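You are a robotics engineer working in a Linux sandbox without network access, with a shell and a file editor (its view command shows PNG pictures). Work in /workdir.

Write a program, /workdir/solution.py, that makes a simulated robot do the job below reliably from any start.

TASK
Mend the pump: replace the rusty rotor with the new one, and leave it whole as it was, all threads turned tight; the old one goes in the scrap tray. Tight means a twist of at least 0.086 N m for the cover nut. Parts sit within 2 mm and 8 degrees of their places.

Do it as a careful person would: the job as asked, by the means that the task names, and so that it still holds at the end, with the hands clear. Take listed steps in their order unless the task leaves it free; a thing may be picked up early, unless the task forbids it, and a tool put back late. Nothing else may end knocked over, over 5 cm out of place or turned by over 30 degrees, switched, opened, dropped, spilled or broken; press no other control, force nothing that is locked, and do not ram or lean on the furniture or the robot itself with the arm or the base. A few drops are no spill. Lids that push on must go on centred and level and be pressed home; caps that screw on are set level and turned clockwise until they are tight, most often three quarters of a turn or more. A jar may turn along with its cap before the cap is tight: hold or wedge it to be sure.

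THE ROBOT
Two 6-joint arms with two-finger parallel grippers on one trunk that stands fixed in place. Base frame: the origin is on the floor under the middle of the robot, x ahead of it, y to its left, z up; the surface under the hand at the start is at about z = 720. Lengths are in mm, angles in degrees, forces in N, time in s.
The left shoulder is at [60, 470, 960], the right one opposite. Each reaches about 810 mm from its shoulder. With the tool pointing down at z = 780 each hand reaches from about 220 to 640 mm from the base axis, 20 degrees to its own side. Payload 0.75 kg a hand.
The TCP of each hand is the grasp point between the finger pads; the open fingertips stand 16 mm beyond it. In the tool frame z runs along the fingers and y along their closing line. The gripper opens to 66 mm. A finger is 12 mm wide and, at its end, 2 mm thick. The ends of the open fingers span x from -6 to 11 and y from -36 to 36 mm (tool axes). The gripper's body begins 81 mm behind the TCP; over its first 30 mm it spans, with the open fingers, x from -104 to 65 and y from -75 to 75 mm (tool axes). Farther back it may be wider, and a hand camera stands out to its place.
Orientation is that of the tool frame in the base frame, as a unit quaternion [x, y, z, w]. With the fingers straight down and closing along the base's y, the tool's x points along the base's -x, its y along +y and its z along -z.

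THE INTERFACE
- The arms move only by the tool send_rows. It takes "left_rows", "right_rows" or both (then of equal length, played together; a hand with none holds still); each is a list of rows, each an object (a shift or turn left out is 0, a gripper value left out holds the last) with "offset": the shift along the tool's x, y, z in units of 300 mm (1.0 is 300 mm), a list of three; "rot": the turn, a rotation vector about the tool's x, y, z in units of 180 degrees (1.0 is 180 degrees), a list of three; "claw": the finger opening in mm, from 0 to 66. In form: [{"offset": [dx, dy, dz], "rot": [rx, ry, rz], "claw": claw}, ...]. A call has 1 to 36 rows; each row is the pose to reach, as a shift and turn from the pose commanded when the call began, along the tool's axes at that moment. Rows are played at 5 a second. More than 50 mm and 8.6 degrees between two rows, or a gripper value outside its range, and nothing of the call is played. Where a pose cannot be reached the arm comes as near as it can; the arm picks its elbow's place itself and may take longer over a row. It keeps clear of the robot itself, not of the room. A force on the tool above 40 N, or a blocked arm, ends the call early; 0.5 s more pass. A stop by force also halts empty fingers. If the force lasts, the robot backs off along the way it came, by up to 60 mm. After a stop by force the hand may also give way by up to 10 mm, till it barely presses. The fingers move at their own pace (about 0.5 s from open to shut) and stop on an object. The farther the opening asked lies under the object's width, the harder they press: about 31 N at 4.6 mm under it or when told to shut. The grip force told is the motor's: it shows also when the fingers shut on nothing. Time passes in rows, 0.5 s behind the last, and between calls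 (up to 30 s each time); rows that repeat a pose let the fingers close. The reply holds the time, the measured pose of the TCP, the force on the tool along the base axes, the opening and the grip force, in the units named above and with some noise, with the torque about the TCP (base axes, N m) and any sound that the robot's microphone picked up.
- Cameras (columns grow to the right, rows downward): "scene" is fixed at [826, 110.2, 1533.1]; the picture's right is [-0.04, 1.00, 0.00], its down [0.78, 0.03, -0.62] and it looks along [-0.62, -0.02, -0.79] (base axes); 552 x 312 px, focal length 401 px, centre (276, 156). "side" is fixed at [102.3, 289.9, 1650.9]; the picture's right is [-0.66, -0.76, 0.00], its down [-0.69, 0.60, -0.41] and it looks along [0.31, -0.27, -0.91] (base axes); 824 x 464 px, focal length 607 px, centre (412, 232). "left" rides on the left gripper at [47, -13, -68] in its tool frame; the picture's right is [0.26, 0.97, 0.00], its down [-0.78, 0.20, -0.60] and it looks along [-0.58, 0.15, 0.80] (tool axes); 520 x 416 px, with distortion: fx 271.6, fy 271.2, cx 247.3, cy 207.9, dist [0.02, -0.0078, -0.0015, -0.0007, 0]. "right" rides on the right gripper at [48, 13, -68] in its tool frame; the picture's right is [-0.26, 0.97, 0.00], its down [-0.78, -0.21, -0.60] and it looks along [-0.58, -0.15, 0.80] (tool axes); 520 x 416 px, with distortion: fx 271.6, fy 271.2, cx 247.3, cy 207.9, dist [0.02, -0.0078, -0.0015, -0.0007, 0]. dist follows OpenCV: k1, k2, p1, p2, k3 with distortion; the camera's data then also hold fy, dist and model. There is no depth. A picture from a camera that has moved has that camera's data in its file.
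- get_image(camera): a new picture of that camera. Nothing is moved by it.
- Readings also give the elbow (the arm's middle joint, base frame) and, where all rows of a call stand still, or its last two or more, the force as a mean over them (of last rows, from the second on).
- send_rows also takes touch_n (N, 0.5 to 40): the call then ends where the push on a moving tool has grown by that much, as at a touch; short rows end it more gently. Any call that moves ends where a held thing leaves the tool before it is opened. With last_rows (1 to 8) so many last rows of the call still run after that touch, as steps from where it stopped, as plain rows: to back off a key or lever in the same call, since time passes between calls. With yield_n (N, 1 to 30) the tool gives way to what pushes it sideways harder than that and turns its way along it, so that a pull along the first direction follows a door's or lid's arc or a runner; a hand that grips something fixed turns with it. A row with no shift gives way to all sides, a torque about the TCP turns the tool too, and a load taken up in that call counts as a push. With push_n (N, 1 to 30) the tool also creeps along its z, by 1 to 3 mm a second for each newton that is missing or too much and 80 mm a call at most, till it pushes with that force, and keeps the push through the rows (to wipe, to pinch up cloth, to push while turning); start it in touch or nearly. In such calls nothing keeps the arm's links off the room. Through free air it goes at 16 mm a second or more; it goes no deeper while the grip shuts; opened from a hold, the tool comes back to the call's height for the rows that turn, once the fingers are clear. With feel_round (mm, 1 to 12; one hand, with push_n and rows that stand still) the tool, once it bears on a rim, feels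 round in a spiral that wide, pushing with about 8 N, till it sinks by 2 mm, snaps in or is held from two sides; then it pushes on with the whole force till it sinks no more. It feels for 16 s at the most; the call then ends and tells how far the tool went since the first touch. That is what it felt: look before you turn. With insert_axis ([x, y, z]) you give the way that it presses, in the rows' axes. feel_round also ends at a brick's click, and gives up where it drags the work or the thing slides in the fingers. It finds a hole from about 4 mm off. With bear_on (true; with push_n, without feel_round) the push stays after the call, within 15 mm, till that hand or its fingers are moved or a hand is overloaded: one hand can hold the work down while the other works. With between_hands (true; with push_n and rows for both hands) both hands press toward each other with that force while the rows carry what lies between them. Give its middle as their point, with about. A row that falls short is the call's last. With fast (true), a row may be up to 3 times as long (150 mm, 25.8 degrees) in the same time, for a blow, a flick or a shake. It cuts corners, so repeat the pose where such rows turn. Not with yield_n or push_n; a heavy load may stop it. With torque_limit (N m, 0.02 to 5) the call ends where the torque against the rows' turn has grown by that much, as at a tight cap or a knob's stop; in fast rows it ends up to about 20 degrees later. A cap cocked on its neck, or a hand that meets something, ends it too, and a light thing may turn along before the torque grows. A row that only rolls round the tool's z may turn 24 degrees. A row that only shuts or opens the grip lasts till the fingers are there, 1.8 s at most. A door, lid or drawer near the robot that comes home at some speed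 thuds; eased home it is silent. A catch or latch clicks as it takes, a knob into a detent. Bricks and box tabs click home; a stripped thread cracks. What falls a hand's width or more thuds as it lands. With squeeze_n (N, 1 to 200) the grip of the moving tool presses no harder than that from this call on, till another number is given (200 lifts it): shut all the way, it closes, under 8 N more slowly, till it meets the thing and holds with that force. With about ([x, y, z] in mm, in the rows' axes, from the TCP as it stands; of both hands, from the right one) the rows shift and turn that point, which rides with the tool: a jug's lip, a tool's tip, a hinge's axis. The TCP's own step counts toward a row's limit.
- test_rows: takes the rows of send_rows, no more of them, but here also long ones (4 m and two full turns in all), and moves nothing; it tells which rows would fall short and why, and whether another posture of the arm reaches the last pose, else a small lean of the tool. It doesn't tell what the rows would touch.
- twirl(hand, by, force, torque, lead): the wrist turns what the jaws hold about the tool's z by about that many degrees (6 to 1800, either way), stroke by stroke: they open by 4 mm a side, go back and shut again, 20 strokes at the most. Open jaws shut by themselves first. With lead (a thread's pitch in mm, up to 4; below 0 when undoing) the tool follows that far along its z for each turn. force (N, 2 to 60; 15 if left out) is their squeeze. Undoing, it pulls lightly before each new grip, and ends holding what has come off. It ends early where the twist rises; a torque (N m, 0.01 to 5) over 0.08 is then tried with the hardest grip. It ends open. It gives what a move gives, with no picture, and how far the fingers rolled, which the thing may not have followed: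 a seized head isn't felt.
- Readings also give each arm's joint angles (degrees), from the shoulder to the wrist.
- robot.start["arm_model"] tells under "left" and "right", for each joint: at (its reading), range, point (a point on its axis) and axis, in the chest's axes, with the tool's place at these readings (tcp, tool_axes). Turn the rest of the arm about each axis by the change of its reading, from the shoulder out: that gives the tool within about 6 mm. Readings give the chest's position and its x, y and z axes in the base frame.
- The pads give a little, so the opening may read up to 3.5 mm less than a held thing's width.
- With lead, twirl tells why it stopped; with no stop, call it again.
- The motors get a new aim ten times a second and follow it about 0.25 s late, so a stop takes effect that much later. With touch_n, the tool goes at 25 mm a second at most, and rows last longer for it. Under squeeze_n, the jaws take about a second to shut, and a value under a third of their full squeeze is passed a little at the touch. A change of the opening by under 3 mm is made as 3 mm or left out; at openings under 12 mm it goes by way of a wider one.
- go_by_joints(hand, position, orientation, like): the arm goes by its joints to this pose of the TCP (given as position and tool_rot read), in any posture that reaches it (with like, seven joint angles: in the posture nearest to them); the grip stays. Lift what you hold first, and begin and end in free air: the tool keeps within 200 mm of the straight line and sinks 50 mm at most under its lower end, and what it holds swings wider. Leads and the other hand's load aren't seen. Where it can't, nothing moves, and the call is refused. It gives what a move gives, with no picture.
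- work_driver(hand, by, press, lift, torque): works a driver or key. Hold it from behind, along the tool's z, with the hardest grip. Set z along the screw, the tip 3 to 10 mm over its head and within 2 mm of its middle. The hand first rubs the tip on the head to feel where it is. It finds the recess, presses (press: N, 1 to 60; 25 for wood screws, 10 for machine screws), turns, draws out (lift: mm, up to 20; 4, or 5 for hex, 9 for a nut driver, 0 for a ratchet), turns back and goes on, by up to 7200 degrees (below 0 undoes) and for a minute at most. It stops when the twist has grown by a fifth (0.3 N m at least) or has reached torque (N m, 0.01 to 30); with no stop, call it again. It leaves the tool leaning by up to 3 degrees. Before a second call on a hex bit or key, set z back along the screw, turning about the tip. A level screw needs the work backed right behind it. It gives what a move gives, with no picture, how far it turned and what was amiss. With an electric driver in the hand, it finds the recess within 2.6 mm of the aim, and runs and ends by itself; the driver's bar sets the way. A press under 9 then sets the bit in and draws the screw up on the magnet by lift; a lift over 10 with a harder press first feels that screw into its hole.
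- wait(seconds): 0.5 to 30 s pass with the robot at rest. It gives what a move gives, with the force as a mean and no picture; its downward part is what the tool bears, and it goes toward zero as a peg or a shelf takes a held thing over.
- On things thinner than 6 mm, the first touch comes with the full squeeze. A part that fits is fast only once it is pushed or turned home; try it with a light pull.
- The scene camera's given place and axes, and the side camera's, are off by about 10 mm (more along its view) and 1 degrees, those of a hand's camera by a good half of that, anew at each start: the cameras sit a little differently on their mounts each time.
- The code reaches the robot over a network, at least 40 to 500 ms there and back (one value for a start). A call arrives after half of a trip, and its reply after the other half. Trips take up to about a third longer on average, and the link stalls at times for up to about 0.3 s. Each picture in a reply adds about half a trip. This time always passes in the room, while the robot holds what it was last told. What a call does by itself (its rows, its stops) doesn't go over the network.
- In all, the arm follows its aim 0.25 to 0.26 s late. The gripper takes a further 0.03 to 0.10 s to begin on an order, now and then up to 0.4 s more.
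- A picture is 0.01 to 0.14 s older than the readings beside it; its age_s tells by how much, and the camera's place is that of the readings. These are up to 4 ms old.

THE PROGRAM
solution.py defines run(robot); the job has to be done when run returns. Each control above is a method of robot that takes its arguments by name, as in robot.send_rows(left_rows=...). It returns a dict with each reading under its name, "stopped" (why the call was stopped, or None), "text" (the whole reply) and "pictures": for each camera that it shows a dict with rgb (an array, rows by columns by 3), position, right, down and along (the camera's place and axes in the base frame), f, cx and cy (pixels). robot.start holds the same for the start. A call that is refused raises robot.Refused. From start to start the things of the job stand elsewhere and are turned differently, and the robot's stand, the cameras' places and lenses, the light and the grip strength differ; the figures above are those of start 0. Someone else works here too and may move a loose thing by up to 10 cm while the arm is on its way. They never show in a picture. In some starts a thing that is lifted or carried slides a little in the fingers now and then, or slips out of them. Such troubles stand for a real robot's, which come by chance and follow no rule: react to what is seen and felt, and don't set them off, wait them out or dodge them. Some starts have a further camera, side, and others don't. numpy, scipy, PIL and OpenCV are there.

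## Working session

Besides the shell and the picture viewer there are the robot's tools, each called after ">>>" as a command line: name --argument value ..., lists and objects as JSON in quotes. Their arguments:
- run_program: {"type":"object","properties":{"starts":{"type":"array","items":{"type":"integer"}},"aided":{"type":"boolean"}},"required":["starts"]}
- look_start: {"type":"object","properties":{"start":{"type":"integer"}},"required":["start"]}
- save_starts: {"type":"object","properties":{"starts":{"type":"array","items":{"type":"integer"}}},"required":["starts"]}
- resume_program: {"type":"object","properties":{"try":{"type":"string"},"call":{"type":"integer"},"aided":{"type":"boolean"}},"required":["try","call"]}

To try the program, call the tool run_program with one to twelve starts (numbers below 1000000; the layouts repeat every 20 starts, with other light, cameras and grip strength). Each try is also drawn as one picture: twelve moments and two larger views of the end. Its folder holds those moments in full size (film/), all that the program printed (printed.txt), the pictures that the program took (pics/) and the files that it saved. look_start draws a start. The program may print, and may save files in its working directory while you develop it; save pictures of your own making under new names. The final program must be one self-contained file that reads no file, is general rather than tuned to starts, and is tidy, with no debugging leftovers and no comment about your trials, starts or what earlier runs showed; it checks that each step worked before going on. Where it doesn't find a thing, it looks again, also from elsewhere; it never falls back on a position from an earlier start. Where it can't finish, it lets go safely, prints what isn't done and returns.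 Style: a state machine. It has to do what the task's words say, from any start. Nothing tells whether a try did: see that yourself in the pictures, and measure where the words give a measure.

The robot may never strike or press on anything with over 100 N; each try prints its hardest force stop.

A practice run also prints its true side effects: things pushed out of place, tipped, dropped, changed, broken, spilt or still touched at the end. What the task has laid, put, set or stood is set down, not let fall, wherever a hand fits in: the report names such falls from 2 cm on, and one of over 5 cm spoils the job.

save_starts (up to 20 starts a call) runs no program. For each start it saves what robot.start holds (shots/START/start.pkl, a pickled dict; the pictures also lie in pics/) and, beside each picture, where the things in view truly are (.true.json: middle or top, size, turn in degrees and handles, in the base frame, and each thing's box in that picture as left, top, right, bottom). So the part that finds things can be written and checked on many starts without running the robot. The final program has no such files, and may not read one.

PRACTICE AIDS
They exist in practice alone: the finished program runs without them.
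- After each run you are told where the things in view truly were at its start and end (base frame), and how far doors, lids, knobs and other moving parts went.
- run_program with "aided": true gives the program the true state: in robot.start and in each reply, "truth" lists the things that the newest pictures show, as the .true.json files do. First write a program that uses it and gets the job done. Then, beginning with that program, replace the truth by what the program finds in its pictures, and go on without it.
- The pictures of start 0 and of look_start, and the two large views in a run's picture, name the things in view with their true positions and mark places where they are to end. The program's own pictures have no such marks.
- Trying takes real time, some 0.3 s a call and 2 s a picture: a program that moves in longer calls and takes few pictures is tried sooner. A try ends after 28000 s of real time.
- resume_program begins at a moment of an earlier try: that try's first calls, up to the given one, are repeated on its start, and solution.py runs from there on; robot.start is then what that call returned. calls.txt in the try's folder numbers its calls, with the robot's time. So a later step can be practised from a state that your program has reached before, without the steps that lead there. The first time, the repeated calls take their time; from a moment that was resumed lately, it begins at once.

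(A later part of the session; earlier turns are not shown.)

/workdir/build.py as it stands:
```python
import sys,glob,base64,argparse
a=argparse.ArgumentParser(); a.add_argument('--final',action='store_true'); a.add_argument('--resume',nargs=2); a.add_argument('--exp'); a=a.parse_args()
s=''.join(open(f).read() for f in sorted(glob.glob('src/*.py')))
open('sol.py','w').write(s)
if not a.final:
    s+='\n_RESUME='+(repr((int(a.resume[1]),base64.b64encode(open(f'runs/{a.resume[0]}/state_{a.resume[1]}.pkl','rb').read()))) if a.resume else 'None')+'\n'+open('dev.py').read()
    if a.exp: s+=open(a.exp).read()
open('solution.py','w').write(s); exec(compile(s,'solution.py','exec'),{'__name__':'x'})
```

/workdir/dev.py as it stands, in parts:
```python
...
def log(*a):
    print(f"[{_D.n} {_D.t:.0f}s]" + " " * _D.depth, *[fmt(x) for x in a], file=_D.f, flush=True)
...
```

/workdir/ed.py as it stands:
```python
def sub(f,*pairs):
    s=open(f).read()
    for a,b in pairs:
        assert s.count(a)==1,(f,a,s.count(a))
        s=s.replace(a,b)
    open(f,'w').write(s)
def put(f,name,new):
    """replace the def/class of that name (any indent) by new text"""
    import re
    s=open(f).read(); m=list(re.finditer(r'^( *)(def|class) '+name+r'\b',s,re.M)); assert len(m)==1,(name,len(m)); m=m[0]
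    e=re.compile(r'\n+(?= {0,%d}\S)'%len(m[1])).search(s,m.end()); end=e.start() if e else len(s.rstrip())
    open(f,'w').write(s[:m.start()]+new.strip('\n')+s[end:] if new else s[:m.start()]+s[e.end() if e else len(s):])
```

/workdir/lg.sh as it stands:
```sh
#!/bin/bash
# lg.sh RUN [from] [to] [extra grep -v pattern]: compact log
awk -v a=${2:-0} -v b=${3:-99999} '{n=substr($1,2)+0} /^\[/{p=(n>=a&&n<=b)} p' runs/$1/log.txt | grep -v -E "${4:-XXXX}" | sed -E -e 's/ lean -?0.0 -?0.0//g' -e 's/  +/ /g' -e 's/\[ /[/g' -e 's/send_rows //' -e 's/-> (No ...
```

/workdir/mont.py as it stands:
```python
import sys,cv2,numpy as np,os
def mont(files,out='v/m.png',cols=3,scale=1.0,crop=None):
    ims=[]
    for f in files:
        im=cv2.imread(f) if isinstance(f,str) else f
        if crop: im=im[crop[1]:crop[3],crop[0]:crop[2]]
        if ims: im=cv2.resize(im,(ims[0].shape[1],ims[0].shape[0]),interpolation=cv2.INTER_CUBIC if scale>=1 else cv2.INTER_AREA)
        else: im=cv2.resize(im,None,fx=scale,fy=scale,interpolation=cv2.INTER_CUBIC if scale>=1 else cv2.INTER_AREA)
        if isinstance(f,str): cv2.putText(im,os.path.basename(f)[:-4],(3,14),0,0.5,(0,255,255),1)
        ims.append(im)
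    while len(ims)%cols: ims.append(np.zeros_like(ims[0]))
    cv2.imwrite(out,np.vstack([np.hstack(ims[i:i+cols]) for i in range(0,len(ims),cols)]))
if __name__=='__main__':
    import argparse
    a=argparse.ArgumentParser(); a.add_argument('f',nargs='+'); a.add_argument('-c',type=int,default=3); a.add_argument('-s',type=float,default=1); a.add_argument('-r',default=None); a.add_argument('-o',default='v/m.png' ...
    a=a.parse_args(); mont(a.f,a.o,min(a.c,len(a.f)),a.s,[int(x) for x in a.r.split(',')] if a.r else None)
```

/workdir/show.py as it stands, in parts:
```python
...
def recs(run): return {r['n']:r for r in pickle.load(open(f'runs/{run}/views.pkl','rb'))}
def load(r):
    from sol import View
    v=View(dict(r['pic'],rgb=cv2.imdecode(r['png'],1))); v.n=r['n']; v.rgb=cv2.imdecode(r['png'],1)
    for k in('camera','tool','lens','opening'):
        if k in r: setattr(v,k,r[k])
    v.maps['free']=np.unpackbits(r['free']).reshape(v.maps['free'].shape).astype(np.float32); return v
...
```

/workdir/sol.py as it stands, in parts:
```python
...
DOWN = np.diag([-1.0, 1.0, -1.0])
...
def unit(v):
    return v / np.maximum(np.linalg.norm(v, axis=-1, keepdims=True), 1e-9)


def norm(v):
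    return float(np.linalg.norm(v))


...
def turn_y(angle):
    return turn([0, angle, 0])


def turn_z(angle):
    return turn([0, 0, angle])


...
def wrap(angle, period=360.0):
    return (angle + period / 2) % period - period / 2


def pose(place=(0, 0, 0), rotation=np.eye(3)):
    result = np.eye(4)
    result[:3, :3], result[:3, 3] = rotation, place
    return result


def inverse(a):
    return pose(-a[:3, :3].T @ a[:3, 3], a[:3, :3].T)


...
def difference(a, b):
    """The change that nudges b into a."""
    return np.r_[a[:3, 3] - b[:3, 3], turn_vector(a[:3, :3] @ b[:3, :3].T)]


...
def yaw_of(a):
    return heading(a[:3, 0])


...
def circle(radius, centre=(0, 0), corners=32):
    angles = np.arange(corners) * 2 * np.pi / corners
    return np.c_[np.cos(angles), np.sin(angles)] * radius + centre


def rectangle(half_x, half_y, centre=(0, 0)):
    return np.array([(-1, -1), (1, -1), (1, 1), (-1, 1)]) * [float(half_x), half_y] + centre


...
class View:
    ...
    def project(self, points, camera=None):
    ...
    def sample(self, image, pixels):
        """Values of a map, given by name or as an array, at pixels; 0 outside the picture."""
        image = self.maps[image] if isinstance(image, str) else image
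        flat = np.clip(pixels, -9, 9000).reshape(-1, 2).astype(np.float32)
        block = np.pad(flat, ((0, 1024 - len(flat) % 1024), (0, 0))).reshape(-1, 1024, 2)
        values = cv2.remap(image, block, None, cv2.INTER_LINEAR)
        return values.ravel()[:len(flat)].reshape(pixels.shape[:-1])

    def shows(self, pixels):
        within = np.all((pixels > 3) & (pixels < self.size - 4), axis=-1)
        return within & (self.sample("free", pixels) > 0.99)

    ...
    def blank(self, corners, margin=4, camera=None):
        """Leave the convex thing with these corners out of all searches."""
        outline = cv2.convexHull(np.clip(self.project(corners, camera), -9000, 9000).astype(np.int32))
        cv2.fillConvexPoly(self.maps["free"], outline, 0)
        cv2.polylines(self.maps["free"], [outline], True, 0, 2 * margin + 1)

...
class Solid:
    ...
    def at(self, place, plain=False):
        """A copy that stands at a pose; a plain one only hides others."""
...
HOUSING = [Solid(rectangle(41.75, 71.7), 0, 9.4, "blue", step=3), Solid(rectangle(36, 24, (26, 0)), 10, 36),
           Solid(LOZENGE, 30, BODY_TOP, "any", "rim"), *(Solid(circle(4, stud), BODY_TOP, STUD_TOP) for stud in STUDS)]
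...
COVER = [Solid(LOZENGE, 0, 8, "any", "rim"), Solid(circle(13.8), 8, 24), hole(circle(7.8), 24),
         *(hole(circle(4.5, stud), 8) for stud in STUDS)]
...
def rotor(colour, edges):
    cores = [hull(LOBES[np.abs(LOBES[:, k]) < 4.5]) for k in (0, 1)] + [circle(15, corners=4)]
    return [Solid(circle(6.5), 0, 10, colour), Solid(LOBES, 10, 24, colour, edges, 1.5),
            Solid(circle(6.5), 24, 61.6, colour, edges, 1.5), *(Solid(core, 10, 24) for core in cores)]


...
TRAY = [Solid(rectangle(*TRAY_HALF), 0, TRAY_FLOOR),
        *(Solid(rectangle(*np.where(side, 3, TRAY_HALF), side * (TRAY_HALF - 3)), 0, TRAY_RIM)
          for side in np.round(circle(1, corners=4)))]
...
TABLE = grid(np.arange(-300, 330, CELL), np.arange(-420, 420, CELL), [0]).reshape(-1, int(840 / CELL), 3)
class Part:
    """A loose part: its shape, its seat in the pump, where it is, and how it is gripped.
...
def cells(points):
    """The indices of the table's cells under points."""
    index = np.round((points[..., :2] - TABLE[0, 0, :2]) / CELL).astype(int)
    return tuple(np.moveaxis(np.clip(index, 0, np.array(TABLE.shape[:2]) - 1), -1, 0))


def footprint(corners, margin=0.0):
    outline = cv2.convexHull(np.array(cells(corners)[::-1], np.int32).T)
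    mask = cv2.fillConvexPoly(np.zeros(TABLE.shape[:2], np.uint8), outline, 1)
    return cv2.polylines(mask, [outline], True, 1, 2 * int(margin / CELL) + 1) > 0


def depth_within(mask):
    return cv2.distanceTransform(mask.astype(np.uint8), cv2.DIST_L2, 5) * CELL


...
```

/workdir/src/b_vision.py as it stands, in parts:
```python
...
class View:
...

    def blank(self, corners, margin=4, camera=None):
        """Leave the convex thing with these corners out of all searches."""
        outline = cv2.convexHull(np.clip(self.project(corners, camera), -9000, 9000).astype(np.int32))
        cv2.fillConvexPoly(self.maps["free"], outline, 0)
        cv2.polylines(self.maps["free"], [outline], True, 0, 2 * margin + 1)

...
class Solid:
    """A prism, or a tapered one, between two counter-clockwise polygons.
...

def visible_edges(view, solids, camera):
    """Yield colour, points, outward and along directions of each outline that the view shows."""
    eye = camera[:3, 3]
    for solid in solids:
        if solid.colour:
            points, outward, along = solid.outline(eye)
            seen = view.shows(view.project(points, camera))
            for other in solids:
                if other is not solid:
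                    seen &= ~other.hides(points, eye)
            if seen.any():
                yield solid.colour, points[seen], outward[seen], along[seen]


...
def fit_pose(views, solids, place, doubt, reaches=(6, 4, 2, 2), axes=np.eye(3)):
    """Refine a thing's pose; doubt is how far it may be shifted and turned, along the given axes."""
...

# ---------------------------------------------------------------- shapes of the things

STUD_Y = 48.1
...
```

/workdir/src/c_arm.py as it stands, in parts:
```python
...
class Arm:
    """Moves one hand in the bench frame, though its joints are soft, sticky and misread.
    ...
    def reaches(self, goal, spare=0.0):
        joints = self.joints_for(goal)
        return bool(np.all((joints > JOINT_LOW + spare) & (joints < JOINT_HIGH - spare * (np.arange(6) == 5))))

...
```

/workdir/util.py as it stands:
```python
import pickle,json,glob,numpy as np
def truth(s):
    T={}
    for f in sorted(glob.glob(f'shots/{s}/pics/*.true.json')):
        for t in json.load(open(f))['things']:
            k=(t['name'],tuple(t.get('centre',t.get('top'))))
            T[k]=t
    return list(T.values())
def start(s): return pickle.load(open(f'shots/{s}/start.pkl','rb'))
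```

```bash
cd /workdir && for s in 27 28 32; do echo == $s; n=$(grep "GAVE UP" runs/017_start$s/log.txt | sed -E 's/\[([0-9]+) .*/\1/'); grep -E "set_down" runs/017_start$s/log.txt | cut -c1-90;  W=170 ./lg.sh 017_start$s $((n-5)) $n "\] +\. |TROUBLE|sight |travel|best_|plan"; done; echo; ./lg.sh 017_start29 0 21 "\] +\. "
```

```text
== 27
[139 254s]  set_down Job left <-93.0 48.0 0.0 yaw 90 lean 0.0 0.0> -> None
[232 430s]  set_down Job left <-93.0 -51.0 0.0 yaw 45 lean 0.0 0.0> -> None
[274 499s]  set_down Job left <-39.0 -150.0 0.0 yaw 45 lean 0.0 0.0> -> None
[303 551s]  set_down Job left <42.0 174.0 4.0 yaw 45 lean 0.0 0.0> -> None
[343 617s] roll left -94.56 at <3.6 -1.4 124.4 yaw -63 lean 0.9 0.4 v> press -2.32
[344 619s] move left <-0.6 -2.2 125.6 yaw -105 v> 20 66 at <-0.1 -3.1 124.7 yaw -105 lean -0.1 -0.2 v> press -2.46
[345 619s] fit [view345] 154 0.92 [0.18 0.34 0.03 0.06 0.01 -0.02]
[346 623s] move left <-38.7 -151.6 119.1 yaw -60 lean 0.1 0.0 v> 20 None at <-38.0 -151.6 118.5 yaw -60 lean 0.1 -0.1 v> press -0.30
[347 624s] move left <-38.7 -151.6 66.7 yaw -60 lean 0.1 0.0 v> 20 41.30 at <-38.3 -151.1 67.2 yaw -60 lean 0.1 -0.2 v> press -0.17
[348 624s] TRUTH pump cover [-113. -110. 12.] y-44.0 t0
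[348 624s] fit [view348] 29 1.00 [0.46 -0.53 0.19 -0.06 -0.04 -0.06]
[348 624s] posefit [view348] 4 0.02 <-38.5 -149.5 -0.9 yaw 47> [1.39 0.11 0.06 0.01 -0.01 2.08]
[348 624s] GAVE UP the cover is no longer where it was
== 28
[150 242s]  set_down Job left <-93.0 48.0 0.0 yaw 90 lean 0.0 0.0> -> None
[250 407s]  set_down Job left <-93.0 -51.0 0.0 yaw 135 lean 0.0 0.0> -> None
[281 455s]  set_down Job left <-48.0 -150.0 0.0 yaw 45 lean 0.0 0.0> -> None
[308 499s]  set_down Job left <42.0 174.0 4.0 yaw 45 lean 0.0 0.0> -> None
[494 814s] TRUTH cover nut [0. 48. 68.] y174.0 t0
[494 814s] fit [view494] 107 0.97 [-0.45 0.02 -0.02 -0.02 0.04 0.04]
[494 814s] posefit [view494] 123 0.57 <-0.3 48.1 62.3 yaw -130> [-0.25 0.02 -0.39 0. -0.01 0.09]
[494 814s] sight_nut left nut 3 -> True
[494 814s] put_nuts_on -> put_nuts_on
[494 814s] === STATE put_nuts_on
[495 816s] move left <4.2 44.7 119.0 yaw 51 lean -1.3 1.5 v> 20 None at <6.8 42.0 127.9 yaw 52 lean -2.3 2.6 v> press -0.96
[497 821s] move left <-92.6 -52.0 119.0 yaw -44 lean 0.0 0.1 v> 20 None at <-91.6 -52.0 118.7 yaw -44 lean -0.0 0.3 v> press -0.00
[498 822s] move left <-92.6 -52.0 54.6 yaw -44 lean 0.0 0.1 v> 20 26.20 at <-91.3 -51.8 54.1 yaw -44 lean 0.2 -0.1 v> press -0.23
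[499 822s] TRUTH cover nut [-94. 39. 5.] y27.0 t0
[499 822s] fit [view499] 44 0.71 [-0.15 -0.2 0.03 -0.05 0. 0.05]
[499 822s] posefit [view499] 7 0.03 <-93.4 -50.0 -0.1 yaw 137 lean 0.0 0.1> [-0.2 1.42 -0.01 -0.01 0. 0.87]
[499 822s] GAVE UP the nut is no longer where it was
== 32
[144 254s]  set_down Job left <-84.0 111.0 0.0 yaw 45 lean 0.0 0.0> -> None
[244 436s]  set_down Job right <-3.0 -123.0 0.0 yaw 45 lean 0.0 0.0> -> None
[280 494s]  set_down Job right <-120.0 3.0 0.0 yaw 0 lean 0.0 0.0> -> None
[313 556s]  set_down Job left <42.0 174.0 4.0 yaw 45 lean 0.0 0.0> -> None
[351 620s] TRUTH rotor [0. 0. 61.] y90.0 t0
[351 620s] fit [view351] 160 0.93 [-0.42 0.33 -0.03 0.04 0.06 0.05]
[351 620s] fit_new_rotor -> put_cover_on
[351 620s] === STATE put_cover_on
[352 625s] move right <1.2 2.0 125.6 yaw 60 v> 20 66 at <1.1 3.6 124.7 yaw 60 lean -0.0 0.1 v> press -0.53
[353 625s] fit [view353] 166 0.88 [0.27 0.01 0.3 0.02 -0.13 0. ]
[354 628s] move right <-117.8 6.2 119.1 yaw 59 lean -0.1 -0.2 v> 20 None at <-119.4 6.5 117.5 yaw 59 lean -0.1 -0.0 v> press -2.42
[355 629s] move right <-117.8 6.2 68.0 yaw 59 lean -0.1 -0.2 v> 20 41.30 at <-118.3 8.1 68.4 yaw 59 lean 0.0 0.1 v> press -0.41
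[356 629s] TRUTH pump cover [-155. 69. 12.] y-91.0 t0
[356 629s] fit [view356] 65 0.92 [-0.48 -0.6 -0.35 -0.04 0.11 -0.11]
[356 629s] posefit [view356] 12 0.07 <-120.7 2.0 0.2 yaw 2 lean -0.1 -0.2> [-1.8 -2.35 -0.13 -0.02 0.03 2.64]
[356 629s] GAVE UP the cover is no longer where it was

[0 0s] === STATE survey
[0 0s] find_pump [view0 view0 view0 view0] 720 -> <330.0 18.0 720.0 yaw -10>
[2 6s] move left <-95.9 371.0 290.0 yaw 10 v> 20 66 at <-96.8 370.4 290.3 yaw 10 lean -0.1 0.1 v> press -1.32
[2 6s] travel left <-95.9 371.0 290.0 yaw 10 v> 66 alone=False -> None
[2 6s] park left -> None
[4 9s] move right <-15.0 -55.0 165.0 yaw 10 v> 20 None at <-14.4 -55.3 165.3 yaw 10 lean 0.0 0.4 v> press -0.25
[4 9s] travel right <-15.0 -55.0 165.0 yaw 10 v> -> None
[6 10s] TRUTH rotor [128. -53. 31.] y47.0 t0; pump cover [0. 0. 66.] y-90.0 t0; cover nut [0. 48. 68.] y-90.0 t0; cover nut [0. -48. 68.] y-90.0 t0; rusty rotor [0. 0. 61.] y-90.0 t0
[10 13s] fit [view6 view8 view10] 384 0.93 
[11 13s] fit [view11] 63 0.25 [10.61 -9.31 7.92 0.48 2.19 -6.97]
[11 13s] survey TROUBLE the pump isn't where it seemed to be
[11 13s] GAVE UP the pump isn't where it seemed to be
[12 13s] fit [view12] 46 0.18 [-2.01 -3.74 4.79 0.72 -0.7 0.96]
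[14 16s] move right <-15.0 -56.6 170.0 yaw 10 v> at <-15.1 -57.1 168.4 yaw 10 lean 0.2 0.2 v> press -2.43
[16 18s] fit [view16] 55 0.21 [-4.66 -1.32 -0.21 -0.27 -3.33 1.88]
[17 22s] move right <-15.0 -56.6 170.0 yaw 100 v> at <-14.8 -56.4 170.9 yaw 100 lean 0.1 -0.0 v> press -2.16
[19 23s] fit [view19] 39 0.13 [-0.64 -0.28 1.73 -0.84 -0.06 -1.32]
[21 23s] END real 30.96 cpu 2.37
```

```bash
cd /workdir && cat > tt.py <<'E'
"""tt.py RUN... : per nut, torque readings at the end of tightening; slides in the grip; wiggles"""
import sys,re
for run in sys.argv[1:]:
    L=open(f'runs/{run}/log.txt').read().split('\n'); out=[]; cur=None; ws=0
    for i,l in enumerate(L):
        m=re.search(r'T \[\S+ \S+ (\S+)\] w (\S+) (\S+)',l)
        if m: last=f"{float(m[1])*100:.0f}"+(f"(w{float(m[2]):.1f})" if float(m[2])>12.7 else '')
        if 'torque grew' in l: cur=(cur or [])+['STOP'+l.split()[0][1:]+':'+last]
        if cur is not None and re.search(r'roll \w+ -\d(\.\d+)? ',l): cur.append(last)
        if ' wiggle ' in l: ws+=1
        if ' insert ' in l: out.append(f'ins:{ws}'); ws=0
        if ' screw_down ' in l:
            y=next((re.search(r'cover nut \[.*?\] y(\S+)',k)[1] for k in L[i:] if 'TRUTH' in k and 'cover nut' in k),'?'); out.append(' '.join(cur or [])+' =>'+y+' |'); cur=None
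        if ' sight_held ' in l and 'posefit' in L[i-2]:
            v=[float(x) for x in re.search(r'\[([^\[]*)\]$',L[i-2])[1].split()]; sc=float(L[i-2].split('] ')[2].split()[1])
            if max(map(abs,v[:3]))>1.6 or max(map(abs,v[3:]))>2.5 or 'False' in L[i-1]: out.append(f"[slide {l.split()[0][1:]} {L[i-1].split('Job ')[1].split(' [')[0]} {sc} {[round(x,1) for x in v]}]")
    print(run,*out)
E
python3 tt.py 017_start{21,22,23,25,26,27,28,30,31,32,33}
```

```text
017_start21
017_start22 [slide 312 new rotor 0.64 [-0.2, 0.1, -2.2, -0.0, -2.3, -0.1]] ins:0 ins:0 ins:0 STOP471:-7 11 17 29 =>165.0 | ins:0 STOP581:-5 10 20 19 =>154.0 |
017_start23 [slide 323 new rotor 0.65 [-0.7, 0.0, -0.3, 0.1, -2.7, 0.2]] ins:0 ins:0 ins:0 STOP475:-17 12 19 27 =>164.0 | ins:0 STOP603:-3 12 15 22 =>145.0 |
017_start25 ins:0 ins:0 ins:0 STOP491:-9 14 23 =>156.0 | ins:0 STOP592:-18 9 17 24 =>154.0 |
017_start26 ins:0 ins:0 ins:0 STOP466:-16 9 19 23 =>165.0 | ins:0 STOP567:-16 4 14 19 =>143.0 |
017_start27 [slide 255 cover 0.81 [0.1, 0.1, 3.1, 0.1, 0.4, -0.1]] ins:0
017_start28 ins:0 ins:0 ins:0 STOP486:-14 10 21 25 =>174.0 |
017_start30 [slide 247 cover 0.92 [0.2, -0.1, 5.5, -0.1, 0.7, 0.0]] ins:0 ins:0 ins:0 STOP483:-11 17 17 =>165.0 | ins:0 STOP589:-7 16 18 =>157.0 |
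017_start31 [slide 292 rusty rotor 0.5 [-1.2, 0.2, 2.0, 0.1, -0.2, 0.5]] ins:0 ins:0 ins:0 STOP479:-15 12 13 20 =>163.0 | ins:0 STOP618:-7 9 22 18 =>-157.0 |
017_start32 [slide 300 rusty rotor 0.52 [-1.1, 0.3, 1.7, 0.1, 0.7, 0.4]] ins:0
017_start33 [slide 133 nut 0.66 [-0.1, 0.0, 2.9, -0.0, 1.8, 0.2]]
```

```bash
cd /workdir
cat > exp4.py <<'E'
def experiment(job, robot):
    out = []
    for name, y in (("left", 120), ("right", 20)):
        arm = Arm(robot, name, pose()); back = inverse(arm.command)
        for z in (738, 772):
            for yaw in range(-180, 180, 30):
                for tilt in ((0, -25, 25) if name == "left" else (0,)):
                    R = turn_z(yaw) @ turn_y(tilt) @ DOWN; xs = np.arange(340, 165, -5.0)
                    if not arm.reaches(pose([300, y, z], R), 3): continue
                    ch = [difference(back @ pose([x, y, z], R), pose()) for x in xs]
                    r = robot.r.test_rows(**{name + "_rows": [{"offset": (c[:3] / 300).tolist(), "rot": (c[3:] / 180).tolist()} for c in ch]})
                    out.append((name, y, z, yaw, tilt, r["text"], {k: v for k, v in r.items() if k not in ("text", "pictures")}))
    _pk.dump(out, open("probe.pkl", "wb"))
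E
python3 build.py --exp exp4.py
```

```text
(no output)
```

>>> run_program --starts '[21]' --aided true

```text
start 21: the program ran to its end; ended at 25 s after 90 calls; force stops 0; side effects: none; picture: runs/018_start21/film.png
truly, at the start (base frame, mm): rotor middle [383.0, -211.0, 751.0], turned 112.0 degrees; pump cover middle [320.0, 20.0, 786.0], turned -90.0 degrees; cover nut middle [320.0, 68.0, 788.0], turned -90.0 degrees; cover nut middle [320.0, -28.0, 788.0], turned -90.0 degrees; rusty rotor middle [320.0, 20.0, 781.0], turned -90.0 degrees; scrap top [360.0, 190.0, 724.0], turned -90.0 degrees; rotor rest middle [426.0, -181.0, 731.0], turned -129.0 degrees; leaflet middle [584.0, -62.0, 853.0], turned -90.0 degrees; scrap tray middle [360.0, 190.0, 735.0], turned -90.0 degrees; kitchen roll middle [570.0, 220.0, 835.0], turned 90.0 degrees; folded blue shorts middle [279.0, -462.0, 744.0], turned -89.0 degrees
truly, at the end (base frame, mm): rotor middle [383.0, -211.0, 751.0], turned 112.0 degrees; pump cover middle [320.0, 20.0, 786.0], turned -90.0 degrees; cover nut middle [320.0, 68.0, 788.0], turned -90.0 degrees; cover nut middle [320.0, -28.0, 788.0], turned -90.0 degrees; rusty rotor middle [320.0, 20.0, 781.0], turned -90.0 degrees; scrap top [360.0, 190.0, 724.0], turned -90.0 degrees; rotor rest middle [426.0, -181.0, 731.0], turned -129.0 degrees; leaflet middle [584.0, -62.0, 853.0], turned -90.0 degrees; scrap tray middle [360.0, 190.0, 735.0], turned -90.0 degrees; kitchen roll middle [570.0, 220.0, 835.0], turned 90.0 degrees; folded blue shorts middle [279.0, -462.0, 744.0], turned -89.0 degrees
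```

```bash
cd /workdir && python3 - <<'E'
import pickle,re
O=pickle.load(open('runs/018_start21/probe.pkl','rb'))
print(O[3][:5],O[3][5][:500],O[3][6])
E
```

```text
('left', 120, 738, -150, 0) left hand would fall short: row 24, 25, 26, 27, 28, 29, 30, 31, 32, 33, 34, 35 (row 24: the arm would meet the robot's body; short by 3.0 mm and 0.0 degrees; no clear posture reaches the last pose from here) {'stopped': None, 'left hand would fall short': "row 24, 25, 26, 27, 28, 29, 30, 31, 32, 33, 34, 35 (row 24: the arm would meet the robot's body; short by 3.0 mm and 0.0 degrees; no clear posture reaches the last pose from here)", 'truth': [{'name': 'rotor', 'centre': [383.0, -211.0, 751.0], 'size': [36.0, 36.0, 62.0], 'yaw': 112.0, 'tilt': 0, 'foot_top_z': [720.0, 782.0]}, {'name': 'pump cover', 'centre': [320.0, 20.0, 786.0], 'size': [119.0, 74.0, 24.0], 'yaw': -90.0, 'tilt': 0, 'foot_top_z': [774.0, 798.0]}, {'name': 'cover nut', 'centre': [320.0, 68.0, 788.0], 'size': [17.0, 17.0, 11.0], 'yaw': -90.0, 'tilt': 0, 'foot_top_z': [782.0, 793.0]}, {'name': 'cover nut', 'centre': [320.0, -28.0, 788.0], 'size': [17.0, 17.0, 11.0], 'yaw': -90.0, 'tilt': 0, 'foot_top_z': [782.0, 793.0]}, {'name': 'rusty rotor', 'centre': [320.0, 20.0, 781.0], 'size': [36.0, 36.0, 62.0], 'yaw': -90.0, 'tilt': 0, 'foot_top_z': [750.0, 812.0]}, {'name': 'scrap', 'top': [360.0, 190.0, 724.0], 'size': [114.0, 134.0], 'yaw': -90.0}, {'name': 'rotor rest', 'centre': [426.0, -181.0, 731.0], 'size': [48.0, 48.0, 22.0], 'yaw': -129.0, 'tilt': 0, 'foot_top_z': [720.0, 742.0]}, {'name': 'leaflet', 'centre': [584.0, -62.0, 853.0], 'size': [420.0, 193.0, 265.0], 'yaw': -90.0, 'tilt': 0, 'foot_top_z': [720.0, 985.0]}, {'name': 'scrap tray', 'centre': [360.0, 190.0, 735.0], 'size': [120.0, 140.0, 30.0], 'yaw':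 -90.0, 'tilt': 0, 'foot_top_z': [720.0, 750.0]}, {'name': 'kitchen roll', 'centre': [570.0, 220.0, 835.0], 'size': [112.0, 112.0, 230.0], 'yaw': 90.0, 'tilt': 0, 'foot_top_z': [720.0, 950.0]}, {'name': 'folded blue shorts', 'centre': [279.0, -462.0, 744.0], 'size': [317.0, 278.0, 16.0], 'yaw': -89.0, 'tilt': 0, 'foot_top_z': [733.0, 754.0]}]}
```

```bash
cd /workdir && cat > t29.py <<'E'
import pickle,re,numpy as np
O=pickle.load(open('runs/018_start21/probe.pkl','rb')); T={}; D=[]
for name,y,z,yaw,tilt,t,_ in O:
    m=re.search(r"\(row (\d+): ([^;]*); short by (\S+) mm",t)
    x=340-5*(int(m[1])-1)+float(m[3]) if m else None
    T.setdefault((name,z,tilt),[]).append(f"{yaw}:{x:.0f}{'' if 'body' in m[2] else '?'}" if m else f"{yaw}:-")
    if m and 'body' in m[2] and x<335: D.append((name,y,z,yaw,tilt,x))
if __name__=='__main__':
    for k,v in T.items(): print(k,*v)
E
python3 t29.py
```

```text
('left', 738, 0) -180:214 -150:228 -120:249 -90:250 -60:247 -30:238 0:239 30:228 60:247 90:250 150:394?
('left', 738, -25) -180:427? -150:207 -120:231 -90:250 -60:267 -30:263 0:268 30:260 60:266 90:250 150:388?
('left', 738, 25) -180:327 -150:316 -120:269 -90:250 -60:230 -30:208 0:196 30:208 60:231 90:250 120:270 150:406?
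('left', 772, 0) -180:201 -150:228 -120:239 -90:235 -60:240 -30:228 0:202 30:228 60:240 90:234 150:388?
('left', 772, -25) -180:419? -150:207 -120:227 -90:235 -60:251 -30:264 0:268 30:250 60:250 90:235 150:384?
('left', 772, 25) -180:325 -150:312 -120:265 -90:235 -60:228 -30:209 0:188 30:209 60:228 90:235 120:266 150:399?
('right', 738, 0) -180:215 -150:409? -90:251 -60:248 -30:229 0:241 30:239 60:248 90:251 120:249 150:228
('right', 772, 0) -180:202 -150:402? -90:235 -60:241 -30:229 0:203 30:229 60:241 90:235 120:240 150:228
```

```bash
cd /workdir
python3 show.py 017_start31 13:23 34:46 -c 4 -s 0.62 -n
```

```text
(no output)
```

View /workdir/v/m.png

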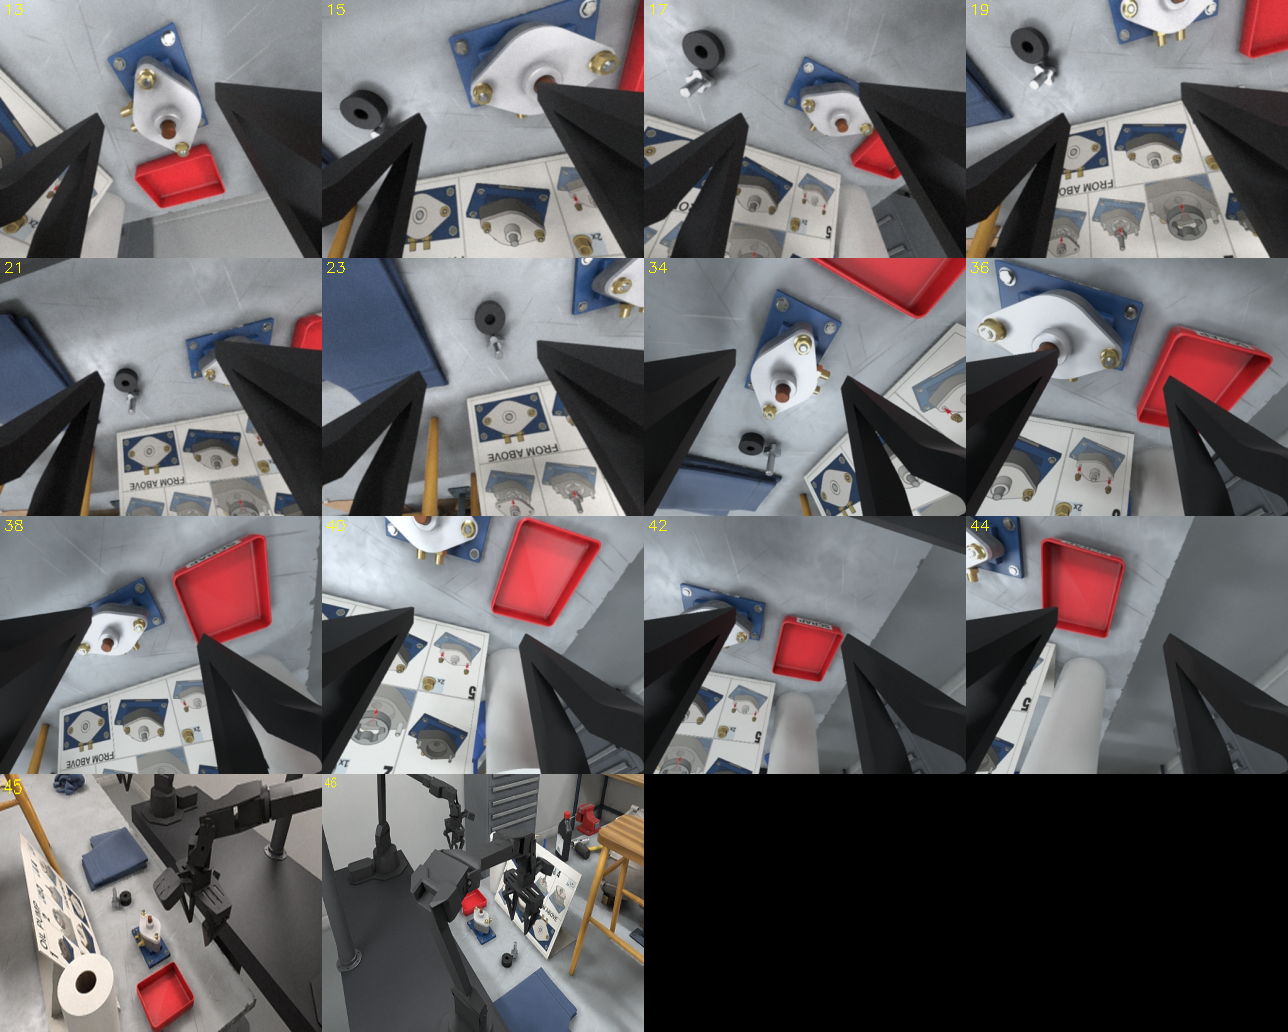

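```bash
cd /workdir && cat > data.py <<'E'
import re,numpy as np
from show import recs,load
from util import truth
from sol import *
np.set_printoptions(precision=2,suppress=True,linewidth=200)
def things(run):
    T=truth(int(run.split('start')[1])%20); T=T if isinstance(T,list) else [x for v in T.values() for x in (v if isinstance(v,list) else [v])]
    K={t['name']:t for t in T if 'centre' in t}; o=np.array(K['pump cover']['centre'])-[0,0,66]
    return {n:pose([*(np.array(t['centre'])-o)[:2],0],turn_z(t['yaw']+90)) for n,t in K.items()}
def survey(run):
    R=recs(run); V=[load(R[n]) for n in R if 0<n<=46 and 'tool' in R[n]]
    return V
RUNS=['014_start0','014_start4','014_start12','014_start19']+[f'017_start{s}' for s in(21,22,23,25,26,27,28,30,31,32,33)]
E
cat > t30.py <<'E'
from data import *
from mont import mont
def plainness(view):
    smooth=cv2.medianBlur(np.clip(view.maps['light'],0,255).astype(np.uint8),7).astype(np.float32)
    slope=cv2.morphologyEx(smooth,cv2.MORPH_GRADIENT,np.ones((5,5)))/(smooth+20)
    tint=cv2.blur(view.maps['value']-view.maps['light'],(3,3))/(smooth+20)
    return ((slope<0.11)&(tint<0.1)&(smooth>75)).astype(np.float32)
ims=[]
for run in RUNS[:12]:
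    K=things(run); V=survey(run); plain=seen=1e-20
    solids=HOUSING+[s.at(pose([0,0,54])) for s in COVER[:2]]+[s.at(K['scrap tray']) for s in TRAY]+[s.at(K['rotor']) for s in rotor('any','all')[:3]]
    for v in V:
        for s in solids: v.blank(s.corners,3)
        px=v.project(TABLE); w=v.shows(px)/np.linalg.norm(TABLE-v.camera[:3,3],axis=2)**2
        plain=plain+w*v.sample(plainness(v),px); seen=seen+w
    f=np.where(seen>1e-15,plain/seen,0); m=(f>0.65)
    for s in solids: m|=footprint(s.corners,9)
    m=depth_within(m)>9; n,lab=cv2.connectedComponents(m.astype(np.uint8)); m=depth_within(lab!=lab[cells(np.zeros(3))])<=9
    im=np.dstack([f*255*(~m*.5+.5*~m),f*200+55*m,f*255*~m+100*(seen<1e-15)]).astype(np.uint8)
    for k,r in(('kitchen roll',56),('rotor rest',24),('rotor',18)):
        if k in K: cv2.circle(im,[int(c) for c in cells(K[k][:3,3])][::-1],r//3,(0,0,255))
    ims.append(im[::-1,::-1].copy())
mont(ims,cols=4)
E
python3 t30.py
```

```text
(no output)
```

View /workdir/v/m.png

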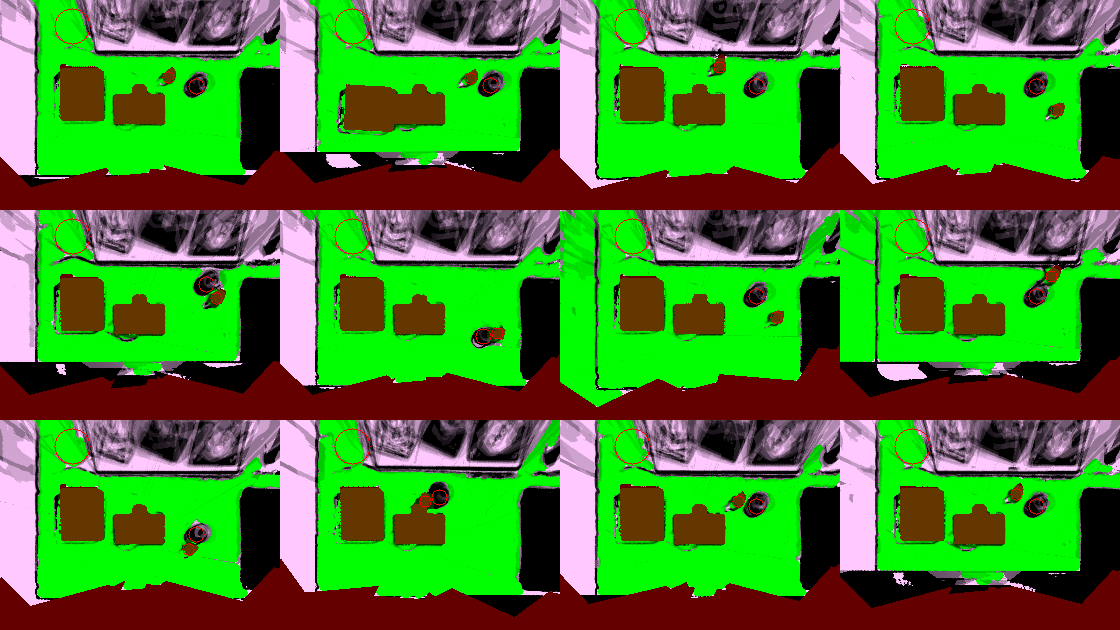

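```bash
cd /workdir
cp -r src bak/src_v2; python3 - <<'E'
from ed import *
sub('src/b_vision.py',('''    def blank(self, corners''','''    def plainness(self):
        """A map that is 1 where the picture is an even grey, like the table."""
        smooth = cv2.medianBlur(np.clip(self.maps["light"], 0, 255).astype(np.uint8), 7).astype(np.float32)
        slope = cv2.morphologyEx(smooth, cv2.MORPH_GRADIENT, np.ones((5, 5)))
        tint = cv2.blur(self.maps["value"] - self.maps["light"], (3, 3))
        return ((np.maximum(slope, tint) < 0.11 * (smooth + 20)) & (smooth > 75)).astype(np.float32)

    def grain(self, colour):
        """Two maps of the way that edges run near each pixel: the cosine and sine of twice its angle."""
        if (colour, "grain") not in self.maps:
            x, y = (cv2.Sobel(self.maps[colour], cv2.CV_32F, k, 1 - k) / 8 for k in (1, 0))
            field = (x + 1j * y) ** 2 / (x * x + y * y + 16) * self.maps["free"]
            self.maps[colour, "grain"] = [cv2.GaussianBlur(np.float32(part), (0, 0), 1.2)
                                          for part in (field.real, field.imag)]
        return self.maps[colour, "grain"]

    def blank(self, corners'''),
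('''def visible_edges(view, solids, camera):''','''def visible_edges(view, solids, camera, framed=True):'''),
('''            seen = view.shows(view.project(points, camera))
''','''            seen = view.shows(view.project(points, camera)) if framed else np.ones(len(points), bool)
'''),
('''# ---------------------------------------------------------------- shapes of the things
''','''def likeness(view, solids, rotation, places):
    """How well the view's edges run along the outline of a thing, at each of some nearby places."""
    camera = inverse(pose(places.mean(0), rotation)) @ view.camera
    outlines = list(visible_edges(view, solids, camera, framed=False))
    stride = sum(len(points) for _, points, _, _ in outlines) // 50 + 1
    scores = []
    for colour, points, _, along in outlines:
        points, along = points[::stride], along[::stride]
        way = (unit(view.project(points + along, camera) - view.project(points, camera)) @ [1j, -1]) ** 2
        pixels = view.project(np.float32(places[:, None] + points @ rotation.T))
        cosine, sine = (view.sample(field, pixels) for field in view.grain(colour))
        scores.append(cosine * way.real + sine * way.imag)
    return np.hstack(scores).mean(1)


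def likely_poses(views, solids, rests, places, count=12):
    """The poses in which a thing looks likeliest, of the given rests shifted to the given places."""
    tiles = np.unique(places[:, :2] // 60, axis=0, return_inverse=True)[1].ravel()
    found = []
    for tile in range(tiles.max() + 1):
        near = places[tiles == tile]
        shown = [(view, view.shows(view.project(near))) for view in views]
        shown = sorted((pair for pair in shown if pair[1].mean() > 0.3),
                       key=lambda pair: norm(pair[0].camera[:3, 3] - near[0]) / pair[1].mean())[:4]
        for rest in rests if shown else ():
            scores = sum(likeness(view, solids, rest[:3, :3], near + rest[:3, 3]) for view, _ in shown)
            scores = scores / (1 + sum(seen for _, seen in shown))
            found.append((scores.max(), pose(near[scores.argmax()]) @ rest))
    return [place for _, place in sorted(found, key=lambda pair: -pair[0])[:count]]


# ---------------------------------------------------------------- shapes of the things
'''))
E
python3 build.py --exp aid.py; cat > t31.py <<'E'
from data import *
import time,sys
from multiprocessing import Pool
ROT=rotor('any','all'); TR=[Solid(rectangle(70,60),0,30,'red',step=4)]
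def go(run):
    cv2.setNumThreads(1)
    K=things(run); V=survey(run); out=run[4:]
    for name,S,per,st,lev in(('rotor',ROT,90,15,1),('scrap tray',TR,180,10,1)):
        t=time.time(); P=TABLE.reshape(-1,3); P=P[(np.linalg.norm(P,axis=1)<330)&(np.abs(P[:,0])<190)]
        C=likely_poses(V,S,[pose(rotation=turn_z(y)) for y in range(0,per,st)],P,30); t=time.time()-t
        F=[]
        for c in C:
            if all(norm(c[:3,3]-f.pose[:3,3])>10 for f in F) and len(F)<4: F.append(fit_pose(V,S+[s.at(inverse(c),True) for s in HOUSING],c,[4,4,.7,.5,.5,8],(8,5,3,2,2)))
        out+=f" | {name} {t:.0f}s "+' '.join(f"({norm((f.pose-K[name])[:2,3]):.1f}mm {wrap(yaw_of(f.pose)-yaw_of(K[name]),per):.0f} {f.score:.2f}/{f.hits})" if i==0 else f"{f.score:.2f}" for i,f in enumerate(F))
    return out
for o in Pool(2).imap(go,RUNS): print(o)
E
OMP_NUM_THREADS=1 OPENBLAS_NUM_THREADS=1 python3 t31.py
```

```text
start0 | rotor 4s (0.5mm -0 0.73/1382) 0.33 0.33 0.38 | scrap tray 5s (1.8mm 0 0.61/673) 0.21 0.38 0.45
start4 | rotor 4s (1.2mm -0 0.77/1314) 0.38 0.28 0.23 | scrap tray 5s (0.7mm -0 0.56/539) 0.43 0.27 0.17
start12 | rotor 4s (84.3mm 44 0.30/444) 0.43 0.70 0.34 | scrap tray 5s (1.6mm -0 0.58/644) 0.21 0.36 0.24
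start19 | rotor 4s (1.4mm -0 0.70/980) 0.33 0.28 0.35 | scrap tray 6s (1.9mm 0 0.59/633) 0.35 0.23 0.42
start21 | rotor 4s (1.5mm -0 0.80/937) 0.32 0.38 0.37 | scrap tray 5s (1.9mm 0 0.58/615) 0.37 0.24 0.26
start22 | rotor 4s (0.8mm -0 0.67/579) 0.44 0.30 0.35 | scrap tray 5s (1.6mm 0 0.60/640) 0.38 0.20 0.39
start23 | rotor 4s (0.5mm -0 0.72/786) 0.31 0.36 0.31 | scrap tray 5s (1.6mm -0 0.67/758) 0.31 0.27 0.39
start25 | rotor 4s (1.4mm 0 0.66/777) 0.40 0.32 0.25 | scrap tray 5s (1.9mm -0 0.59/649) 0.36 0.36 0.22
start26 | rotor 4s (0.8mm 0 0.69/690) 0.34 0.42 0.29 | scrap tray 6s (1.6mm 0 0.50/538) 0.23 0.28 0.16
start27 | rotor 4s (0.7mm -0 0.76/1074) 0.40 0.24 0.21 | scrap tray 6s (2.0mm 0 0.46/448) 0.26 0.38 0.39
start28 | rotor 4s (0.5mm 0 0.78/1491) 0.41 0.31 0.37 | scrap tray 5s (2.4mm 0 0.57/583) 0.39 0.28 0.37
start30 | rotor 4s (0.1mm -0 0.71/1330) 0.29 0.40 0.26 | scrap tray 5s (1.7mm 0 0.61/685) 0.41 0.40 0.22
start31 | rotor 4s (0.9mm 1 0.74/945) 0.40 0.25 0.31 | scrap tray 5s (1.5mm 0 0.62/671) 0.41 0.34 0.22
start32 | rotor 4s (86.5mm -44 0.29/442) 0.66 0.42 0.31 | scrap tray 5s (1.7mm 0 0.50/552) 0.20 0.26 0.29
start33 | rotor 4s (0.5mm 0 0.72/709) 0.30 0.34 0.42 | scrap tray 5s (1.7mm 0 0.58/613) 0.41 0.20 0.38
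```

```bash
cd /workdir
cat > t32.py <<'E'
from data import *
D=[(things(r)['scrap tray'],survey(r)[6:]) for r in RUNS[1:12:3]]
def rr(a,b,r): return np.vstack([circle(r,c,16)[[(k*4+8+j)%16 for j in range(5)]] for k,c in enumerate(rectangle(a-r,b-r))])
def sc(p):
    S=[Solid(rr(70-p[0],60-p[0],p[2]),0,p[3],'red',step=4,upper=rr(70-p[1],60-p[1],p[2]))]
    F=[fit_pose(V,S,P,[4,4,.7,.5,.5,8],(8,4,2)) for P,V in D]; return np.mean([f.score for f in F]),np.mean([norm(f.values[:3]) for f in F])
p=np.array([3,0,7,30.]); b=sc(p)
for it in range(4):
    for k,st in enumerate((1,.7,2,1)):
        for s in(-st,st):
            q=p.copy(); q[k]+=s; c=sc(q)
            if c[0]>b[0]: p,b=q,c; break
print(p,b)
E
OMP_NUM_THREADS=1 python3 t32.py; cat > sc.py <<'E'
"""sc.py RUN..: distribution of sight scores by part and caller"""
import sys,re,numpy as np
D={}
for run in sys.argv[1:]:
    L=open(f'runs/{run}/log.txt').read().split('\n')
    for i,l in enumerate(L):
        m=re.match(r'\[(\d+) \S+( +)sight Job (\D+) \[',l)
        if m and 'posefit' in L[i-1]:
            c=next(k for k in L[i+1:] if (q:=re.match(r'\[\d+ \S+( +)',k)) and len(q[1])<len(m[2])).split()[2]
            h,s=L[i-1].split('] ')[2].split()[:2]; z=float(L[i-1].split('<')[1].split()[2])
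            D.setdefault((m[3],c,'pump' if z>25 and c!='sight_held' else ''),[]).append((float(s),int(h),run[9:]+':'+m[1]))
for k,v in sorted(D.items()):
    v.sort(); print(*k,len(v),'median',v[len(v)//2][0],'low',*[f'{a}/{b}@{c}' for a,b,c in v[:3]])
E
python3 sc.py 017_start{21,22,23,25,26,27,28,30,31,32,33}
```

```text
[ 3.  -0.7 11.  31. ] (np.float64(0.8592880756776331), np.float64(2.5134598175920457))
cover put_cover_on pump 7 median 0.89 low 0.86/109@28:384 0.88/133@30:379 0.89/126@22:373
cover reach_for  23 median 0.9 low 0.02/4@27:348 0.07/12@32:356 0.86/154@31:349
cover reach_for pump 30 median 0.95 low 0.85/110@31:251 0.86/108@25:253 0.86/108@26:231
cover set_down  9 median 0.9 low 0.8/132@27:274 0.82/135@32:280 0.84/150@31:278
cover sight_held  39 median 0.84 low 0.73/108@32:261 0.76/114@31:261 0.77/117@31:360
new rotor reach_for  27 median 0.65 low 0.51/93@31:314 0.56/113@26:292 0.58/106@30:296
new rotor sight_held  27 median 0.65 low 0.57/76@28:327 0.58/65@25:333 0.59/71@22:310
nut grip pump 1 median 0.33 low 0.33/71@31:532
nut reach_for  40 median 0.67 low 0.03/7@28:499 0.53/114@25:395 0.55/119@25:397
nut set_down  21 median 0.65 low 0.52/113@25:139 0.55/119@27:232 0.56/121@30:138
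nut sight_held  83 median 0.68 low 0.59/55@22:497 0.59/55@25:411 0.59/57@26:384
nut sight_nut pump 303 median 0.69 low 0.3/64@31:544 0.36/75@31:525 0.39/84@31:562
rusty rotor reach_for pump 27 median 0.43 low 0.24/24@26:261 0.27/23@31:285 0.28/29@32:287
rusty rotor set_down  9 median 0.71 low 0.49/77@23:306 0.65/113@32:313 0.69/120@31:304
rusty rotor sight_held  18 median 0.67 low 0.5/52@31:292 0.52/56@32:300 0.53/56@26:270
```

>>> save_starts --starts '[20,21,22,23,24,25,26,27,28,29,30,31,32,33,34,35,36,37,38,39]'

```text
shots/20: start.pkl, pics/000_scene.true.json, pics/000_right.true.json, pics/000_left.true.json, pics/000_side.true.json
shots/21: start.pkl, pics/000_scene.true.json, pics/000_right.true.json, pics/000_left.true.json, pics/000_side.true.json
shots/22: start.pkl, pics/000_scene.true.json, pics/000_right.true.json, pics/000_left.true.json, pics/000_side.true.json
shots/23: start.pkl, pics/000_scene.true.json, pics/000_right.true.json, pics/000_left.true.json, pics/000_side.true.json
shots/24: start.pkl, pics/000_scene.true.json, pics/000_right.true.json, pics/000_left.true.json, pics/000_side.true.json
shots/25: start.pkl, pics/000_scene.true.json, pics/000_right.true.json, pics/000_left.true.json, pics/000_side.true.json
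shots/26: start.pkl, pics/000_scene.true.json, pics/000_right.true.json, pics/000_left.true.json, pics/000_side.true.json
shots/27: start.pkl, pics/000_scene.true.json, pics/000_right.true.json, pics/000_left.true.json, pics/000_side.true.json
shots/28: start.pkl, pics/000_scene.true.json, pics/000_right.true.json, pics/000_left.true.json, pics/000_side.true.json
shots/29: start.pkl, pics/000_scene.true.json, pics/000_right.true.json, pics/000_left.true.json, pics/000_side.true.json
shots/30: start.pkl, pics/000_scene.true.json, pics/000_right.true.json, pics/000_left.true.json, pics/000_side.true.json
shots/31: start.pkl, pics/000_scene.true.json, pics/000_right.true.json, pics/000_left.true.json, pics/000_side.true.json
shots/32: start.pkl, pics/000_scene.true.json, pics/000_right.true.json, pics/000_left.true.json, pics/000_side.true.json
shots/33: start.pkl, pics/000_scene.true.json, pics/000_right.true.json, pics/000_left.true.json, pics/000_side.true.json
shots/34: start.pkl, pics/000_scene.true.json, pics/000_right.true.json, pics/000_left.true.json, pics/000_side.true.json
shots/35: start.pkl, pics/000_scene.true.json, pics/000_right.true.json, pics/000_left.true.json, pics/000_side.true.json
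shots/36: start.pkl, pics/000_scene.true.json, pics/000_right.true.json, pics/000_left.true.json, pics/000_side.true.json
shots/37: start.pkl, pics/000_scene.true.json, pics/000_right.true.json, pics/000_left.true.json, pics/000_side.true.json
shots/38: start.pkl, pics/000_scene.true.json, pics/000_right.true.json, pics/000_left.true.json, pics/000_side.true.json
shots/39: start.pkl, pics/000_scene.true.json, pics/000_right.true.json, pics/000_left.true.json, pics/000_side.true.json
```

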